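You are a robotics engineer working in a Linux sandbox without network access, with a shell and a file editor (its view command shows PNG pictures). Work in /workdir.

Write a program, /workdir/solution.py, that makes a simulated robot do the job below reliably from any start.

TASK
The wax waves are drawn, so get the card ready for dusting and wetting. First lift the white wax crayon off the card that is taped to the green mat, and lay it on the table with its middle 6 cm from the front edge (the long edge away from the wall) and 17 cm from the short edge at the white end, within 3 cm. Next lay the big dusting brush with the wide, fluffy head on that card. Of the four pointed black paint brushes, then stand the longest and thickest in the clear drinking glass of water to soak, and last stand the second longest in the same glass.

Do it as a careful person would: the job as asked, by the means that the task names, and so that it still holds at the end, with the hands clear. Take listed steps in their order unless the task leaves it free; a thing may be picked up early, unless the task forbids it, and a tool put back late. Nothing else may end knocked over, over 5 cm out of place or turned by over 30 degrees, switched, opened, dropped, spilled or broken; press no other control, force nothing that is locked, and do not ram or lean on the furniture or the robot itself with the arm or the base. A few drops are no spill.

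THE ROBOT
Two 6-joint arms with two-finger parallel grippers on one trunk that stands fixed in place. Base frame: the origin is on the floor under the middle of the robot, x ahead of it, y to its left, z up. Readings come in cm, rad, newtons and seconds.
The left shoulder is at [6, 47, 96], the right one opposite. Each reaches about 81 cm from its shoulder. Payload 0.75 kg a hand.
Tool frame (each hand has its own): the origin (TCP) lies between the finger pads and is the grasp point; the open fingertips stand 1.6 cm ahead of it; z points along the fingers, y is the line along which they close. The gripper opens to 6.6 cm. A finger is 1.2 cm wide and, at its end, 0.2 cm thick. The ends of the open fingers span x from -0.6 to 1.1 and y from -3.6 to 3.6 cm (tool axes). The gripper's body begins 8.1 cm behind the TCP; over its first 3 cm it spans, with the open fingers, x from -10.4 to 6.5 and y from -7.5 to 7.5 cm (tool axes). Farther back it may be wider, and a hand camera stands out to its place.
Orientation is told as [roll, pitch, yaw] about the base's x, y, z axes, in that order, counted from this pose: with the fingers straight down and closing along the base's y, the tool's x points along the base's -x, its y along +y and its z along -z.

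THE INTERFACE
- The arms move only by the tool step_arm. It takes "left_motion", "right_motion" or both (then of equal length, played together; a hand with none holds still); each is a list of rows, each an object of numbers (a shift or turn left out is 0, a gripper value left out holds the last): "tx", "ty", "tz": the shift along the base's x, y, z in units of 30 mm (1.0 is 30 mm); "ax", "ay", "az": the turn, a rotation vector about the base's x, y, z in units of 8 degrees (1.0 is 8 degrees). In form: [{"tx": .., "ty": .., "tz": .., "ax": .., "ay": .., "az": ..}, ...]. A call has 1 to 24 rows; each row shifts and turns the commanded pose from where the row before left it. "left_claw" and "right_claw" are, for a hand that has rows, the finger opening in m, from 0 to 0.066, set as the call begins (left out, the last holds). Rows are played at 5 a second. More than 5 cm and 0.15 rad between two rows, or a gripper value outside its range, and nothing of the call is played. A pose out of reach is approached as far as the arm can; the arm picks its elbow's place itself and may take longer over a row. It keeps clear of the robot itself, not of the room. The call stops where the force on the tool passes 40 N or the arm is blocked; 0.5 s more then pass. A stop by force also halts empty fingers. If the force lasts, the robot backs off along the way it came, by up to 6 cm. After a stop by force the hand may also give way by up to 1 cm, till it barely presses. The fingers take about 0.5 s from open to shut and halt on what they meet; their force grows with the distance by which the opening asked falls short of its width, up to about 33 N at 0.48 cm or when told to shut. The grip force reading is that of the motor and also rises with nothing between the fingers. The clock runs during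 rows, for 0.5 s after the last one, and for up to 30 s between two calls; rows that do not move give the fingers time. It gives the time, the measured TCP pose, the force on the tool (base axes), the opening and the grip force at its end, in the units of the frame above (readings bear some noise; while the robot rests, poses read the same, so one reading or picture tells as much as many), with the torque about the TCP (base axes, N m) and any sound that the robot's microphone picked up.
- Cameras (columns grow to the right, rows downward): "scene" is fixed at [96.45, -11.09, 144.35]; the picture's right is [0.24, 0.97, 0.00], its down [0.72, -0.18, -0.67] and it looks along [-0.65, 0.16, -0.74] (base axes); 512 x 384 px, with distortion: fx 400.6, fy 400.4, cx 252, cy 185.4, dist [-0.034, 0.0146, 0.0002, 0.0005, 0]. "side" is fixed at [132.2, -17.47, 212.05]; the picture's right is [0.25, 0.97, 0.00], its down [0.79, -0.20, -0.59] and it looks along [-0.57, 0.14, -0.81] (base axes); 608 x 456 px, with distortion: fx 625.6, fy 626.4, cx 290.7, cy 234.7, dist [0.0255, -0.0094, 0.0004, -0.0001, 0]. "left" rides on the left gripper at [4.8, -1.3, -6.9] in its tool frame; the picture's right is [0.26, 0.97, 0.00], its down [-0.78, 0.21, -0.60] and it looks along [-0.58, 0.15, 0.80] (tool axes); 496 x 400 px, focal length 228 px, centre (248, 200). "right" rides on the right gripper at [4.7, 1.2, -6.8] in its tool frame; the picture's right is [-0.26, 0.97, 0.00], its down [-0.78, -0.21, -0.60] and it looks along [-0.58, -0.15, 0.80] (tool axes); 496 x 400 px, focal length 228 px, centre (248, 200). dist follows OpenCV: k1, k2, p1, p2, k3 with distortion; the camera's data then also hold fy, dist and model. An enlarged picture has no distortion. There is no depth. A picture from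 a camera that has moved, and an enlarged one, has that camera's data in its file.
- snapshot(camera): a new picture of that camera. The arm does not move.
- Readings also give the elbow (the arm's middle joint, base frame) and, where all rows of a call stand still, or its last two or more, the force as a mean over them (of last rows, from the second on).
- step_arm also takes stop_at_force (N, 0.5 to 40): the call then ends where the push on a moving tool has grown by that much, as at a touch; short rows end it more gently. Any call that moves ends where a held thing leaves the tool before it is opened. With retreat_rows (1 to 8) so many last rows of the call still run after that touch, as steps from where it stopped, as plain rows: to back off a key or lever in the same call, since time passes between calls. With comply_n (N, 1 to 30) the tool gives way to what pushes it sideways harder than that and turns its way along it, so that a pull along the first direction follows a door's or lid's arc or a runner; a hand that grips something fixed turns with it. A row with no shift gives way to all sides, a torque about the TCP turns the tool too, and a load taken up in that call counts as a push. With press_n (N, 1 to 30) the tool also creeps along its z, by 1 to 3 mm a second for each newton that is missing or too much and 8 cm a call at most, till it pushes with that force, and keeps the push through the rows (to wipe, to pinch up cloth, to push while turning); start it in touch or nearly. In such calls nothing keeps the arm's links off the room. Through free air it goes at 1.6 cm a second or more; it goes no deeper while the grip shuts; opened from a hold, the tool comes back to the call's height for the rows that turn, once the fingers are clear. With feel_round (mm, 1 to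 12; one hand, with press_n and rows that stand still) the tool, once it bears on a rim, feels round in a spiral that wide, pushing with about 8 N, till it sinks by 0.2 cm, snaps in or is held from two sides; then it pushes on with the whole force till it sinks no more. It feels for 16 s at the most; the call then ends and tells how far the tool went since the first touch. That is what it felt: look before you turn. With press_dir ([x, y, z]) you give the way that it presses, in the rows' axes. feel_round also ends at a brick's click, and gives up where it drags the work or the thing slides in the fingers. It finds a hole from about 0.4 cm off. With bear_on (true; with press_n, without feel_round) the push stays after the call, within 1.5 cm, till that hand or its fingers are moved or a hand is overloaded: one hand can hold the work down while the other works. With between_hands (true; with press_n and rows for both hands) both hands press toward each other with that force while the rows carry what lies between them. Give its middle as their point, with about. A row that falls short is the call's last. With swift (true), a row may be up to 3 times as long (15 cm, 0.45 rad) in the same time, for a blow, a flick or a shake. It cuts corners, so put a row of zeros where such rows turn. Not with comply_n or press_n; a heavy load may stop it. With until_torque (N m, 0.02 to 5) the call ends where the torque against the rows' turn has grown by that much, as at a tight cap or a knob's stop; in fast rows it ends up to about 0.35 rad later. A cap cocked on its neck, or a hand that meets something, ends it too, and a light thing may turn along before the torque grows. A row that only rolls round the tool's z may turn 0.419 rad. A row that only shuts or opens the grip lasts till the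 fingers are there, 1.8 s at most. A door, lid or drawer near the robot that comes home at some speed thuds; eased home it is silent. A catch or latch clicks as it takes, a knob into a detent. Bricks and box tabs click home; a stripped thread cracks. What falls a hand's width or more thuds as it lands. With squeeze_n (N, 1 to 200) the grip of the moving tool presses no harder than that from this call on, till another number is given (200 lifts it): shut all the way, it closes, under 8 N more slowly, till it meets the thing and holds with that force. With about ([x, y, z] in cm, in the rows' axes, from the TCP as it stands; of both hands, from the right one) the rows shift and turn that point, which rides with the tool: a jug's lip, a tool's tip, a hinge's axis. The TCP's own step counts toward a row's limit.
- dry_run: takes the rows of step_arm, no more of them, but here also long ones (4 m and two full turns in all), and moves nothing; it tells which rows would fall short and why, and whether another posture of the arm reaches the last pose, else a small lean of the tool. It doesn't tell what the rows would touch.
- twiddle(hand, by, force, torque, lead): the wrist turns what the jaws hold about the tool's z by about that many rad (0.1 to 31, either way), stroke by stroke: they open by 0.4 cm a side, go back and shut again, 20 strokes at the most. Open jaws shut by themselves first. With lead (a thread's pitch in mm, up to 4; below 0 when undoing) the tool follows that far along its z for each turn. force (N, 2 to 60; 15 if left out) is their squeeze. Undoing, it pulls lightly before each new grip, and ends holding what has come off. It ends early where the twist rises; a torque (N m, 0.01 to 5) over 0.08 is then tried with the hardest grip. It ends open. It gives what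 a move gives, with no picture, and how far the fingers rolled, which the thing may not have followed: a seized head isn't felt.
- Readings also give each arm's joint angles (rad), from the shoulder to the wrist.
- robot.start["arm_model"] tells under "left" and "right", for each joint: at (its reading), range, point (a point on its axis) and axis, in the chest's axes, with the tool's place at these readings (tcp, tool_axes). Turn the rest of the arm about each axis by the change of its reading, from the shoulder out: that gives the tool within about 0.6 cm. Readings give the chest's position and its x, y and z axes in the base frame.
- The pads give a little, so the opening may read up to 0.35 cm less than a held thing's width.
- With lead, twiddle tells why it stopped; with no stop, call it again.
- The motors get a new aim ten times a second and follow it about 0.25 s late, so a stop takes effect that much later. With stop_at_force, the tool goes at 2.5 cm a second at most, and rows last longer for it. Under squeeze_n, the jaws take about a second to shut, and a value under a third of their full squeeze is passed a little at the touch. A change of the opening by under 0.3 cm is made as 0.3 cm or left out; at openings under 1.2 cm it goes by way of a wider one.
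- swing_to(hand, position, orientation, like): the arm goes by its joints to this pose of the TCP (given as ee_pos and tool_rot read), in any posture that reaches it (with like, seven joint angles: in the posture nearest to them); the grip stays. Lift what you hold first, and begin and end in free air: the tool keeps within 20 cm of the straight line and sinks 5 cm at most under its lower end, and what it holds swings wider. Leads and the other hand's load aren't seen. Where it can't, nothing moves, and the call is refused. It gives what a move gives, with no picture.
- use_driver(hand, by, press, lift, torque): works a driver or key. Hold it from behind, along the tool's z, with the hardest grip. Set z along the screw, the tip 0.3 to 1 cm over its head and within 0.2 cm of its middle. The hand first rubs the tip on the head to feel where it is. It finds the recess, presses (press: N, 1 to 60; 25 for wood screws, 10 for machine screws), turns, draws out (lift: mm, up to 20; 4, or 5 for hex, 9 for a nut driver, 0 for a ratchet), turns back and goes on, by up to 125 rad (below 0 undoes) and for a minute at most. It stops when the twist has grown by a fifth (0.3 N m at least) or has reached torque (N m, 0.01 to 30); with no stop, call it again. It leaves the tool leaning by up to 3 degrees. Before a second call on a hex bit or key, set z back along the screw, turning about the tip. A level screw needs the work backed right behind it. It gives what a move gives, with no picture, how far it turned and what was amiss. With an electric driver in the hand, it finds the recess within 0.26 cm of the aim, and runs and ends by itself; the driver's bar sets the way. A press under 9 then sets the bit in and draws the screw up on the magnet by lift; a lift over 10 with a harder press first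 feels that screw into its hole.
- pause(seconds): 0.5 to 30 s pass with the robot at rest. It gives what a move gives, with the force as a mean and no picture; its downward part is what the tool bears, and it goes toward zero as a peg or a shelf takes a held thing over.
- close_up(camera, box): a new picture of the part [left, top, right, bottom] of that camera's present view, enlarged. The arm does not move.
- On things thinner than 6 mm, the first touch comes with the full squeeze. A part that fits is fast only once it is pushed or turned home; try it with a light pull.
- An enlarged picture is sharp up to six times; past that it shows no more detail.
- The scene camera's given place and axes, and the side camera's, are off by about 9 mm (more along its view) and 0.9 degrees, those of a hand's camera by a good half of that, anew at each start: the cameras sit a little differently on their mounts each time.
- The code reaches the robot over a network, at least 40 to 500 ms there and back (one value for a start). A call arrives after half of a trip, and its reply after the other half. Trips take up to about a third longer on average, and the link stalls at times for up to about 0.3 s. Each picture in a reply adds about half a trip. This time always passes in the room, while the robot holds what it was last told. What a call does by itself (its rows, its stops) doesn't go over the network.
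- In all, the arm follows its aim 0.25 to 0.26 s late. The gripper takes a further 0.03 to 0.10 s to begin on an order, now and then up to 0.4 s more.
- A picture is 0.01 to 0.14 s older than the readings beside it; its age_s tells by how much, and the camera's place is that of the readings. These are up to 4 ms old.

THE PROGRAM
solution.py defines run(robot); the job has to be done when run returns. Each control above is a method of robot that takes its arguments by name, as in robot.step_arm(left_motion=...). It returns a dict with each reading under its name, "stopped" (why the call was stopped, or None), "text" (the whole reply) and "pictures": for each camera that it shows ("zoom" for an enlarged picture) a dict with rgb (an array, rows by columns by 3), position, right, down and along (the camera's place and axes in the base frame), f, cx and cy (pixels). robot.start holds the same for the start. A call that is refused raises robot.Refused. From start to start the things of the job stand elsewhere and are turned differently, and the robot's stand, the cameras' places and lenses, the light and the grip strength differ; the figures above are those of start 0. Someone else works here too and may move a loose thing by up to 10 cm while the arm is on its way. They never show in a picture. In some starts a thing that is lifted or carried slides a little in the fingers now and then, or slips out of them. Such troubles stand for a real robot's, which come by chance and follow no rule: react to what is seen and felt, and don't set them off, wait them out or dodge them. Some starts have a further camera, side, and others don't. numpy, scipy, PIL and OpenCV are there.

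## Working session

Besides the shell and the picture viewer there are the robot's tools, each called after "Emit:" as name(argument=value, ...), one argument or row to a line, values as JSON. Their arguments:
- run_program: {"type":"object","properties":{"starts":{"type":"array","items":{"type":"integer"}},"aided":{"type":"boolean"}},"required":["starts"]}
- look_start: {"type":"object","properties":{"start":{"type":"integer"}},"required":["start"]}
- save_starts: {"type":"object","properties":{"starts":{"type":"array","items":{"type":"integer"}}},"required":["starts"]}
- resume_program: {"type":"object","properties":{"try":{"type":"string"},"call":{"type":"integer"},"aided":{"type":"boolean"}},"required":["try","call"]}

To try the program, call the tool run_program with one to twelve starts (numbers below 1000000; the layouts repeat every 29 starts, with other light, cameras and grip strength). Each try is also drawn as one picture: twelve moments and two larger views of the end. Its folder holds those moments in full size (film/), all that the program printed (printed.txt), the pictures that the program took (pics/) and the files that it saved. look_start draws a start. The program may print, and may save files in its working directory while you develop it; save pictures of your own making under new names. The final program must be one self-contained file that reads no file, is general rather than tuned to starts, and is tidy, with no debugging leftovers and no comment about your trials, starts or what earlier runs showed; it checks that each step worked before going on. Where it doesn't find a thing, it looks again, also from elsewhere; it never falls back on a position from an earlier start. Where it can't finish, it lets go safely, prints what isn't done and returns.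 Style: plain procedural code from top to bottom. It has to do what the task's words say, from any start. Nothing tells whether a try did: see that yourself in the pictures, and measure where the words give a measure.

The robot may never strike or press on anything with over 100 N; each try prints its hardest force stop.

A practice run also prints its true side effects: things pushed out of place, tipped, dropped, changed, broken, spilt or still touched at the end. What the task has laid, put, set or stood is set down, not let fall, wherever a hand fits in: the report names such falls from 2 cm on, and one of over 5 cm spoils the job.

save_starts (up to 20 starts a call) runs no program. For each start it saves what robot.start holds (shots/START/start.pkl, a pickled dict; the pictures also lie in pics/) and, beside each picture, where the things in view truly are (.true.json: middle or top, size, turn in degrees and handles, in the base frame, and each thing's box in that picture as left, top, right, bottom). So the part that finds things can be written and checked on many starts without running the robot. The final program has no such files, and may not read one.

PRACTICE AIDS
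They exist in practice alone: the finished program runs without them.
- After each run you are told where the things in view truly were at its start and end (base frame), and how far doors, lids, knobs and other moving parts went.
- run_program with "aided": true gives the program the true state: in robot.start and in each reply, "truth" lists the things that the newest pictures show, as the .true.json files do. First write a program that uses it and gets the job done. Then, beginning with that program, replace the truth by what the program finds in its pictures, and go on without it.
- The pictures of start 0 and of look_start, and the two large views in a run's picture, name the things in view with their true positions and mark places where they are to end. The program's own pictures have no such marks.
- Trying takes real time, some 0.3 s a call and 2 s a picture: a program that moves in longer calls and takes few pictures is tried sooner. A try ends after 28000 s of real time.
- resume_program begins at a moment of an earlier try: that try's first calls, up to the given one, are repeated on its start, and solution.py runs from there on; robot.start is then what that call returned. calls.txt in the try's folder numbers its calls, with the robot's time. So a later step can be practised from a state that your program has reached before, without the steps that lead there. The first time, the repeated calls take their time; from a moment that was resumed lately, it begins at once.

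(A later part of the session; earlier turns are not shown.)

```bash
cd /workdir && sed -n 1,520p solution.py
```

```text
"""Clear the card, lay the dusting brush on it and stand the two longest paint brushes in the glass.

The program first calibrates its cameras and arms on the edges of the mat and the table. It then
finds the things by matching their known shapes in the pictures, plans each grasp and delivery
with clearance checks, and looks again before every touch and after every step.
Lengths are in cm, angles in rad, and poses are 4 x 4 matrices in the base frame.
"""
from itertools import product
from types import SimpleNamespace

import cv2
import numpy as np
from scipy.linalg import block_diag
from scipy.ndimage import gaussian_filter1d, map_coordinates
from scipy.spatial.distance import cdist
from scipy.spatial.transform import Rotation

HANDS = ("left", "right")
CAMERAS = ("scene",) + HANDS
UP = np.array([0.0, 0.0, 1.0])

# The job.
CRAYON, DUSTER, GLASS = "white crayon", "dusting brush", "glass"
THICK, MEDIUM, THIN = "longest paint brush", "second longest paint brush", "third longest paint brush"
THINGS = (GLASS, DUSTER, THICK, MEDIUM, CRAYON)
STEPS = {CRAYON: "lay the white crayon near the table's front edge",
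         DUSTER: "lay the dusting brush on the card",
         THICK: "stand the longest paint brush in the glass",
         MEDIUM: "stand the second longest paint brush in the glass"}
ATTEMPTS = 14
CRAYON_GOAL = (17.0, 6.0)  # from the short edge, from the front edge
CRAYON_TOLERANCE = 3.0

# Sizes of the furniture and the things.
USUAL_TABLE_HEIGHT = 75.0
WHITE_END = (48.0, 70.0)  # along the front edge, toward the wall
MAT_SIZE, MAT_THICKNESS = (14.9, 19.8), 0.2
MAT_CORNERS = np.array([[-1, -1, 0], [1, -1, 0], [1, 1, 0], [-1, 1, 0]]) * np.r_[MAT_SIZE, 0] / 2
CARD_SIZE = (10.8, 14.0)
GLASS_HEIGHT, GLASS_FLOOR, GLASS_RIM, WATER_RADIUS, WATER_LEVEL = 9.1, 1.2, 3.88, 3.7, 4.0
STAND_FRONT, STAND_TOP = 17.0, 83.3
FREE_SIDEWAYS, FURNITURE_TOP = 51.0, 104.0  # beyond and below these the hands could meet other furniture

# The channels that are made from each picture.
IS_BLACK, IS_ORANGE, IS_JET, LOG_LIGHT, COOLNESS, DARKNESS, WARMTH = range(7)
# How a stretch of a rod should look: a channel, its weights on the rod and beside it, and a constant.
BLACK, ORANGE, JET = (IS_BLACK, 2, -1, -1), (IS_ORANGE, 2, -1, -1), (IS_JET, 2, -1, -1)
BARE, BEYOND, ANY = (IS_BLACK, -1, 1, 0), (IS_BLACK, -3, 3, 0), (IS_BLACK, 0, 0, 0)
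# The crayon and the brushes are rods. From butt to tip: distance, radius, and the look from there on.
PROFILES = {
    CRAYON: [(0, 0.4, ANY), (9.6, 0.4, ANY)],
    DUSTER: [(-1.2, 0.28, BARE), (0, 0.28, JET), (3, 0.6, JET), (7, 0.88, JET), (9, 0.97, JET), (12.2, 0.8, BARE),
             (15.8, 0.65, ORANGE), (18.9, 1.55, ORANGE), (19.4, 1.4, ANY), (19.8, 0.9, ANY)],
    THICK: [(-2, 0.2, BEYOND), (0, 0.2, BLACK), (5, 0.42, BLACK), (10.5, 0.57, BLACK), (14.55, 0.55, BARE),
            (19.15, 0.38, ORANGE), (20.5, 0.53, ORANGE), (21.7, 0.3, ANY), (22.5, 0.05, ANY)],
    MEDIUM: [(-2, 0.15, BEYOND), (0, 0.15, BLACK), (5, 0.3, BLACK), (10, 0.44, BLACK), (13.3, 0.37, BARE),
             (17.5, 0.27, ORANGE), (18.4, 0.33, ORANGE), (19.1, 0.22, ANY), (20, 0.05, ANY)],
    THIN: [(-2, 0.12, BEYOND), (0, 0.12, BLACK), (9, 0.3, BLACK), (12.3, 0.26, BARE), (16.2, 0.2, ORANGE),
           (17.4, 0.16, ANY), (18.2, 0.05, ANY)]}
CRAYON_PRINT = ([0.95, 1.25, 1.6, 1.9, 2.9, 3.2], [0.3, 0, 0, 1, 1, 0])  # distance from the label's middle, ink
# The height of a lying rod's middle and its slope.
RESTING = {CRAYON: (0.42, 0), DUSTER: (1.0, 0.05), THICK: (0.55, 0), MEDIUM: (0.42, 0.01), THIN: (0.3, 0)}

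# The gripper, in tool axes.
OPEN = 6.6
FINGER_TIP = np.array([0.38, 0.0, 1.6])
FINGER_BALLS = np.array([  # x, y outward from the pad, z, radius
    [0.0, 0.1, 1.48, 0.12], [0.76, 0.1, 1.48, 0.12], [-0.2, 0.4, 0.5, 0.33], [1.0, 0.4, 0.5, 0.33],
    [-0.5, 0.7, -0.7, 0.52], [1.0, 0.7, -0.7, 0.52], [-0.9, 1.15, -2.2, 0.85], [1.1, 1.15, -2.2, 0.85],
    [-1.3, 1.6, -4.0, 1.2], [1.6, 1.6, -4.0, 1.2], [-1.5, 1.7, -6.0, 1.25], [1.7, 1.7, -6.0, 1.25]])
RAIL_BALLS = np.array([[x, y, z, 1.0] for x in (-1.3, 1.3) for y in np.linspace(-6.8, 6.8, 9) for z in (-8.6, -10.2)])
BODY_BALLS = np.array([[0, 0, -11, 3.4], [0, 0, -15, 3.2], [0, 0, -20, 3.6], [-5.5, 0, -11, 2.0], [-8.8, 0, -11.4, 3.3],
                       [3.2, 0, -8.8, 1.5], [5.2, -1.3, -8.1, 1.4], [5.2, 1.3, -8.1, 1.4]])
FINGER_OUTLINE = np.array([[1.668, 1.833, -2.4], [0.855, 0.119, 1.6], [0.85, -0.036, 1.6], [-0.117, -0.045, 1.6],
                           [-1.522, 0.333, -2.4]])

# Ways through free air: the share of the way and of its bow at even steps of time.
PROGRESS = (1 - np.cos(np.linspace(0, np.pi, 41)))[:, None] / 2
ARCH = (4 * PROGRESS * (1 - PROGRESS)) ** 0.3
FRICTION = np.array([0.0025, 0.016, 0.006, 0.0025, 0.003, 0.003])  # how far each joint trails its command

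# How the things are handled.
GRIP_PLACES = {CRAYON: [0, -1, 1], DUSTER: [-0.5, -2, 0.8, -3.5],  # from the middle toward the tip, the best first
               THICK: [-2.5, -4, -1, -5.5, -7], MEDIUM: [-2, -3.5, -0.5, -5, -6.5]}
GRIP_PITCHES = np.radians([0, 10, -10, 20, -20, 28, -28, 36, -36, 44, -44])
GRIP_ROLLS = np.radians([0, 8, -8, 15, -15, 20, -20, 23, -23, 26, -26, 30, -30])
HOVER, PRESS, SQUEEZE = 6.5, 0.3, 22.0
GRIP_PLAY, RELEASE_PLAY = 1.5, 1.0  # how much wider than the thing the fingers are opened

# How far a fit may move a lying rod in its own axes, and how well fits have to score.
LYING_SPREAD = np.array([1.0, 0.3, 0, 0, 0, 0.04]) + 1e-9
WEAK_FIT, RAISED_FIT, DOUBTFUL_FIT, GOOD_FIT, SURE_FIT = 0.21, 0.3, 0.32, 0.47, 0.55

# Where the calibration keeps its numbers: the table's pose and the mat's place and turn on it,
# then for each camera the error of its mount, and for each arm its joint offsets and sag.
SITE, MAT = np.arange(7), np.arange(4, 7)
ERRORS = {"scene": np.arange(7, 13), "left": np.arange(13, 29), "right": np.arange(29, 45)}
ARM_SPREAD = [0.35, 0.35, 0.7] + [0.007] * 3 + [0.01, 0.03, 0.03, 0.025, 0.04, 0.035] + [0.012, 0.02, 0.03, 0.015]
CALIBRATION_SPREAD = np.array([3, 3, 2, 0.06, 1, 1, 0.03] + [0.9] * 3 + [0.015] * 3 + ARM_SPREAD * 2)


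class Trouble(Exception):
    """A step can't go on as planned."""


# ---------------------------------------------------------------- geometry

def unit(vectors):
    return vectors / np.maximum(np.linalg.norm(vectors, axis=-1, keepdims=True), 1e-9)


def dot(a, b):
    return (a * b).sum(-1)


def heading(angle):
    return np.stack([np.cos(angle), np.sin(angle), np.zeros_like(angle)], -1)


def yaw_of(pose):
    return np.arctan2(pose[..., 1, 0], pose[..., 0, 0])


def turn(vectors):
    vectors = np.asarray(vectors, float)
    return Rotation.from_rotvec(vectors.reshape(-1, 3)).as_matrix().reshape(vectors.shape + (3,))


def turn_about(axis, angle):
    return turn(np.multiply.outer(angle, np.eye(3)[axis]))


def turn_between(start, end):
    return Rotation.from_matrix(end[..., :3, :3] @ np.swapaxes(start[..., :3, :3], -1, -2)).as_rotvec()


def frame(axes, origin):
    pose = np.zeros(np.broadcast_shapes(np.shape(axes)[:-2], np.shape(origin)[:-1]) + (4, 4))
    pose[..., :3, :3], pose[..., :3, 3], pose[..., 3, 3] = axes, origin, 1
    return pose


def nudge(change):
    return frame(turn(change[..., 3:]), change[..., :3])


def shifted(pose, shift):
    return frame(pose[..., :3, :3], pose[..., :3, 3] + shift)


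def turned(pose, axis, angle):
    """The pose turned about one of its own axes."""
    return pose @ frame(turn_about(axis, angle), np.zeros(3))


def carry(pose, points):
    """Points given in the pose's own axes, in the base frame."""
    return np.asarray(points) @ np.swapaxes(pose[..., :3, :3], -1, -2) + pose[..., None, :3, 3]


def seen_from(pose, points):
    """Points given in the base frame, in the pose's own axes."""
    return (points - pose[..., None, :3, 3]) @ pose[..., :3, :3]


def grid(*axes):
    """All combinations of the given values, one column for each axis."""
    return np.stack([values.ravel() for values in np.meshgrid(*axes, indexing="ij")], -1).astype(float)


def make_balls(centres, radii):
    """Balls are rows of x, y, z and radius."""
    return np.concatenate([centres, np.broadcast_to(np.reshape(radii, (-1, 1)), centres.shape[:-1] + (1,))], -1)


def corner_gap(first, second):
    """Signed distance from the region in which both measures are negative."""
    return np.hypot(np.maximum(first, 0), np.maximum(second, 0)) + np.minimum(np.maximum(first, second), 0)


def blocked_share(eyes, points, balls, margin=0.7):
    """The share of the points that the balls hide from the eye."""
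    rays = points - eyes[..., None, :]
    offsets = balls[..., :3] - eyes[..., None, :]
    along = offsets @ np.swapaxes(unit(rays), -1, -2)
    near = dot(offsets, offsets)[..., None] - along ** 2 < (balls[..., 3:] + margin) ** 2
    return (near & (along > 0) & (along < np.linalg.norm(rays, axis=-1)[..., None, :])).any(-2).mean(-1)


def ramp(values, low, high):
    return np.clip((values - low) / (high - low), 0, 1)


def slopes(function, values, step=1e-4):
    """A vector function's Jacobian."""
    value = function(values)
    return np.stack([(function(values + step * change) - value) / step for change in np.eye(len(values))], -1)


def with_variants(random, trials, count, scale):
    """The trials of a random search, followed by so many new ones near them."""
    parents = trials[random.integers(len(trials), size=count)]
    return np.concatenate([trials, parents + scale * random.normal(size=parents.shape)])


def climb(score, spread, count=300):
    """The values near zero that score best, by a random search that narrows from the given spread."""
    random = np.random.default_rng(0)
    trials = np.zeros((1, len(spread)))
    for scale in (1, 0.5, 0.3, 0.15, 0.08, 0.04):
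        trials = with_variants(random, trials, count, scale)
        trials = trials[np.argsort(-score(trials * spread))[:count // 40]]
    return trials[0] * spread


# ---------------------------------------------------------------- the arms

def describe_arm(start, hand):
    """Link lengths, joint ranges and camera mount. The left arm's angles are mirrored to match the right's."""
    model = start["arm_model"][hand]
    joints = [0, 1, 3, 4, 5, 6]
    points = np.array(model["point"])[joints] + start["chest position"]
    shoulder, elbow, wrist = points[1], points[2], points[4]
    signs = np.array([-1, 1, 1, -1, 1, -1] if hand == "left" else [1] * 6)
    ranges = np.sort(np.array(model["range"])[joints] * signs[:, None])
    crank = np.arccos(unit(elbow - shoulder)[2]) - model["at"][1]
    ranges[2, 0] = crank
    return SimpleNamespace(
        joints=joints, signs=signs, ranges=ranges, shoulder=shoulder, crank=crank,
        upper=np.linalg.norm(elbow - shoulder), fore=np.linalg.norm(wrist - elbow),
        hand=np.linalg.norm(np.add(model["tcp"], start["chest position"]) - wrist),
        mount=np.linalg.inv(read_pose(start, hand)) @ given_pose(start["pictures"][hand]))


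def read_pose(reading, hand):
    axes = Rotation.from_euler("xyz", reading[hand + "_tool_rot"]).as_matrix() @ np.diag([-1.0, 1.0, -1.0])
    return frame(axes, reading[hand + "_ee_pos"])


def read_angles(world, hand):
    arm = world.arms[hand]
    return np.array(world.reading[hand + "_joint angles"])[arm.joints] * arm.signs


def arm_chain(arm, angles):
    """The elbow, the wrist and the tool's pose at these joint angles."""
    swing = turn_about(2, angles[..., 0])
    elbow = arm.shoulder + arm.upper * (swing @ turn_about(1, angles[..., 1] + arm.crank))[..., 2]
    forearm = swing @ turn_about(1, angles[..., 1] + angles[..., 2])
    wrist = elbow + arm.fore * forearm[..., 2]
    axes = forearm @ turn_about(2, angles[..., 3]) @ turn_about(1, angles[..., 4]) @ turn_about(2, angles[..., 5])
    return elbow, wrist, frame(axes, wrist + arm.hand * axes[..., 2])


def arm_angles(arm, pose):
    """Joint angles, elbow up, for a tool pose. Out of reach, the arm comes out stretched."""
    reach = pose[..., :3, 3] - arm.hand * pose[..., :3, 2] - arm.shoulder
    distance = np.linalg.norm(reach, axis=-1)
    bend = np.arccos(np.clip((distance ** 2 - arm.upper ** 2 - arm.fore ** 2) / (2 * arm.upper * arm.fore), -1, 1))
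    lift = np.arccos(reach[..., 2] / distance)
    lift = lift - np.arctan2(arm.fore * np.sin(bend), arm.upper + arm.fore * np.cos(bend))
    swing = np.arctan2(reach[..., 1], reach[..., 0])
    rest = np.swapaxes(turn_about(2, swing) @ turn_about(1, lift + bend), -1, -2) @ pose[..., :3, :3]
    return np.stack([swing, lift - arm.crank, bend + arm.crank, np.arctan2(rest[..., 1, 2], rest[..., 0, 2]),
                     np.arccos(np.clip(rest[..., 2, 2], -1, 1)), np.arctan2(rest[..., 2, 1], -rest[..., 2, 0])], -1)


def joint_room(arm, angles):
    """How far the joints stay from their stops, from a stretched elbow and from a straight wrist."""
    room = np.minimum(angles - arm.ranges[:, 0], arm.ranges[:, 1] - angles).min(-1)
    return np.minimum(room, angles[..., 4] - 0.1)


def joint_errors(arm, errors, angles):
    """True minus read joint angles: fixed offsets and sag that grows with the hand's lever."""
    elbow, wrist, pose = arm_chain(arm, angles)
    weight = pose[..., :3, 3] - 11 * pose[..., :3, 2]
    outward, forearm = heading(angles[..., 0]), unit(wrist - elbow)
    moment = np.cross(UP, weight - wrist)
    levers = np.stack([dot(weight - arm.shoulder, outward), dot(weight - elbow, outward), dot(moment, forearm),
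                       dot(moment, unit(np.cross(forearm, pose[..., :3, 2])))], -1)
    sag = np.zeros_like(angles)
    sag[..., 1:5] = errors[12:] * levers / 50
    return errors[6:12] + sag


def arm_correction(arm, errors, angles):
    """The motion that takes poses as they are read to where they truly are."""
    true = arm_chain(arm, angles + joint_errors(arm, errors, angles))[2]
    return true @ np.linalg.inv(arm_chain(arm, angles)[2])


def errors_of(world, name):
    return world.calibration[ERRORS[name]]


def tool_pose(world, hand):
    correction = arm_correction(world.arms[hand], errors_of(world, hand), read_angles(world, hand))
    return correction @ read_pose(world.reading, hand)


def opening(world, hand):
    return world.reading[hand + "_gripper_width"]


def finger_balls(width, side):
    return (FINGER_BALLS + [0, width / 2, 0, 0]) * [1, side, 1, 1]


def arm_parts(arm, pose, width):
    """The gripper and the arm as groups of balls, the finger tips first."""
    elbow, wrist, _ = arm_chain(arm, arm_angles(arm, pose))
    groups = [finger_balls(width, 1), finger_balls(width, -1), RAIL_BALLS, *np.split(BODY_BALLS, [3, 5])]
    parts = [make_balls(carry(pose, balls[:, :3]), balls[:, 3]) for balls in groups]
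    for start, end in ((wrist, elbow), (elbow, arm.shoulder)):
        centres = start[..., None, :] + np.linspace(0, 0.8, 6)[:, None] * (end - start)[..., None, :]
        parts.append(make_balls(centres, 4.0))
    return parts


# ---------------------------------------------------------------- moving

def straight_path(arm, start, end, count):
    """Joint angles along a straight line of the tool."""
    share = np.linspace(0, 1, count)[:, None]
    axes = turn(share * turn_between(start, end)) @ start[:3, :3]
    return arm_angles(arm, frame(axes, start[:3, 3] + share * (end - start)[:3, 3]))


def rows_between(poses):
    moves = np.c_[np.diff(poses[:, :3, 3], axis=0) / 3, turn_between(poses[:-1], poses[1:]) / np.radians(8)]
    return [dict(zip(("tx", "ty", "tz", "ax", "ay", "az"), map(float, move))) for move in moves]


def play(world, hand, rows, **options):
    """Play rows and tell why they were stopped, if they were. A stop makes the measured pose the commanded one."""
    world.reading = world.robot.step_arm(**{hand + "_motion": rows}, **options)
    if world.reading["stopped"]:
        world.leads[hand], world.aims[hand] = np.zeros(6), tool_pose(world, hand)
    return world.reading["stopped"]


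def follow(world, hand, path, pace):
    """Play a path of true joint angles, at about `pace` cm a row, with each joint's command ahead by its friction."""
    arm, leads = world.arms[hand], [world.leads[hand]]
    for step in np.diff(path, axis=0):
        leads.append(np.clip(leads[-1] + 8 * step, -FRICTION, FRICTION))
    world.leads[hand], world.aims[hand] = leads[-1], arm_chain(arm, path[-1])[2]
    path = path - joint_errors(arm, errors_of(world, hand), path) + leads
    poses = arm_chain(arm, path)[2]
    steps = np.maximum.reduce([np.linalg.norm(np.diff(poses[:, :3, 3], axis=0), axis=1) / pace,
                               np.linalg.norm(turn_between(poses[:-1], poses[1:]), axis=1) / 0.11,
                               np.abs(np.diff(path, axis=0)).max(1) / 0.15])
    progress = np.r_[0, np.cumsum(steps + 1e-6)]
    marks = np.cumsum(np.r_[0, 0.5, np.ones(int(progress[-1])), 0.5])
    path = np.stack([np.interp(marks / marks[-1] * progress[-1], progress, angles) for angles in path.T], -1)
    rows = rows_between(arm_chain(arm, path)[2]) + [{}]
    for first in range(0, len(rows), 24):
        stopped = play(world, hand, rows[first:first + 24])
        if stopped:
            raise Trouble("the %s hand was stopped (%s)" % (hand, stopped))


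def slide(world, hand, targets, pressing=False):
    """Move straight from pose to pose. Each leg starts from the measured pose, and so makes up for what the one
    before fell short; but a hand that presses on something starts from the pose that it was aiming at."""
    for leg, target in enumerate(targets):
        start = world.aims[hand] if pressing and leg == 0 else tool_pose(world, hand)
        follow(world, hand, straight_path(world.arms[hand], start, target, 30), 1.2)


def ease(world, hand):
    """Take the lead off the joints' commands, so that the resting hand presses less."""
    angles, lead = read_angles(world, hand), world.leads[hand]
    world.leads[hand] = np.zeros(6)
    play(world, hand, rows_between(arm_chain(world.arms[hand], np.array([angles + lead, angles]))[2]))


def set_opening(world, hand, width, rows=3, **options):
    for _ in range(3):
        if not play(world, hand, [{}] * rows, **{hand + "_claw": width / 100}, **options):
            return
    raise Trouble("the %s fingers are blocked" % hand)


# ---------------------------------------------------------------- pictures

def given_pose(picture):
    return frame(np.array([picture["right"], picture["down"], picture["along"]]).T, picture["position"])


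def camera_pose(world, view, errors):
    pose = view.given @ nudge(errors[:6])
    return pose if view.camera == "scene" else arm_correction(world.arms[view.camera], errors, view.angles) @ pose


def to_pixels(view, local):
    return view.centre + view.focal * local[..., :2] / np.maximum(local[..., 2:], 1e-3)


def project(view, points):
    return to_pixels(view, (points - view.pose[:3, 3]) @ view.pose[:3, :3])


def pixel_index(view, pixels):
    """Rows and columns; points outside the picture fall on its border, which counts as hidden."""
    height, width = view.hidden.shape
    return np.clip(pixels[..., 1], 0, height - 1).astype(np.intp), np.clip(pixels[..., 0], 0, width - 1).astype(np.intp)


def is_visible(view, points):
    return ~view.hidden[pixel_index(view, project(view, points))]


def colours_at(view, points):
    """The picture's colours at these points, NaN where they are hidden."""
    index = pixel_index(view, project(view, points))
    return np.where(view.hidden[index][..., None], np.nan, view.rgb[index])


def mask_robot(world, view):
    """Mark the pixels in which the robot's arms and fingers show."""
    hidden = np.ones(view.rgb.shape[:2], np.uint8)
    hidden[1:-1, 1:-1] = 0
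    ring = heading(np.linspace(0, 2 * np.pi, 12, endpoint=False))
    for hand in HANDS:
        parts = arm_parts(world.arms[hand], tool_pose(world, hand), opening(world, hand))
        for balls in parts[:2] if hand == view.camera else parts:
            centres = seen_from(view.pose, balls[:, :3])
            across = unit(np.cross(centres, [0.0, 1.0, 0.0]))
            rims = ring[:, :1, None] * across + ring[:, 1:2, None] * unit(np.cross(centres, across))
            points = (centres + rims * (balls[:, 3:] + (0.15 if hand == view.camera else 0.4))).reshape(-1, 3)
            points = points[points[:, 2] > 0.3]
            if len(points):
                pixels = np.clip(to_pixels(view, points), -2e4, 2e4).astype(np.int32)
                cv2.fillConvexPoly(hidden, cv2.convexHull(pixels), 1)
    view.hidden = hidden > 0


def place_view(world, view, wobble=np.zeros(6)):
    view.pose, view.wobble = camera_pose(world, view, errors_of(world, view.camera)) @ nudge(wobble), wobble
    mask_robot(world, view)


def make_view(world, camera, picture):
    view = SimpleNamespace(camera=camera, rgb=picture["rgb"].astype(np.float32), given=given_pose(picture),
                           focal=picture["f"], centre=np.array([picture["cx"], picture["cy"]]),
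                           angles=None if camera == "scene" else read_angles(world, camera))
    place_view(world, view)
    return view


def take_view(world, camera, points=None):
    """A new picture without distortion, enlarged round these points."""
    first = world.robot.start["pictures"][camera]
    size = np.array(first["rgb"].shape[1::-1])
    low, span = np.zeros(2), size
    if points is not None:
        pose = given_pose(first) if camera == "scene" else tool_pose(world, camera) @ world.arms[camera].mount
        local = seen_from(pose @ nudge(errors_of(world, camera)[:6]), points)
        pixels = np.clip([first["cx"], first["cy"]] + first["f"] * local[:, :2] / np.maximum(local[:, 2:], 1), 0, size)
        span = size * np.clip((np.ptp(pixels, axis=0) / size).max(), 0.25, 1)
        low = np.clip((pixels.min(0) + pixels.max(0) - span) / 2, 0, size - span)
    reply = world.robot.close_up(camera=camera, box=[int(value) for value in (*low, *(low + span))])
    return make_view(world, camera, reply["pictures"]["zoom"])


# ---------------------------------------------------------------- the table and the calibration

def table_frame(site):
    """Origin at the white end's front corner, x along the front edge, y toward the wall."""
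    return frame(turn_about(2, site[3]), site[:3])


def mat_frame(site):
    return table_frame(site) @ frame(turn_about(2, site[6]), [site[4], site[5], 0])


def on_table(world, *places):
    return carry(table_frame(world.calibration), np.array(places, float))


def mat_inset(mat, points):
    """How far points lie inside the outline of the mat at this pose."""
    return (np.divide(MAT_SIZE, 2) - np.abs(seen_from(mat, points)[..., :2])).min(-1)


def is_green(colours):
    red, green, blue = np.moveaxis(colours + 10, -1, 0)
    return (green > 1.3 * red) & (green > 0.95 * blue)


def find_mat(view):
    """The green mat's pose, at the height at which it has its true size, or None."""
    cells = grid(np.arange(10, 110, 0.2), np.arange(-60, 60, 0.2), [USUAL_TABLE_HEIGHT])
    green = is_green(cv2.blur(np.nan_to_num(colours_at(view, cells)).reshape(500, 600, 3), (3, 3)))
    for bridge in (3, 25):
        closed = cv2.morphologyEx(green.astype(np.uint8), cv2.MORPH_CLOSE, np.ones((bridge, bridge)))
        for outline in cv2.findContours(closed, cv2.RETR_EXTERNAL, cv2.CHAIN_APPROX_SIMPLE)[0]:
            corners = cv2.boxPoints(cv2.minAreaRect(outline))[:, ::-1] * 0.2 + cells[0, :2]
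            sides = sorted([corners[1] - corners[0], corners[2] - corners[1]], key=np.linalg.norm)
            scales = np.linalg.norm(sides, axis=1) / MAT_SIZE
            if np.all(np.abs(scales - 1) < 0.2) and abs(scales[0] - scales[1]) < 0.1:
                eye = view.pose[:3, 3]
                middle = eye + (np.r_[corners.mean(0), USUAL_TABLE_HEIGHT] - eye) / scales.mean()
                return frame(turn_about(2, np.arctan2(sides[0][1], sides[0][0])), middle)
    return None


def find_site(view):
    """A first estimate of the mat and of the white end's edges round it, or None."""
    mat = find_mat(view)
    if mat is None:
        return None
    ways = heading(np.radians(np.arange(360)))[:, None, None]
    distances = np.arange(6, 55, 0.25)
    points = mat[:3, 3] + distances[:, None, None] * ways + np.linspace(-20, 20, 31)[:, None] * np.cross(UP, ways)
    light = np.log(colours_at(view, points)[..., 2] + 10)
    light[mat_inset(mat, points) > -0.4] = np.nan
    drops = light[:, :-3] - light[:, 3:]
```

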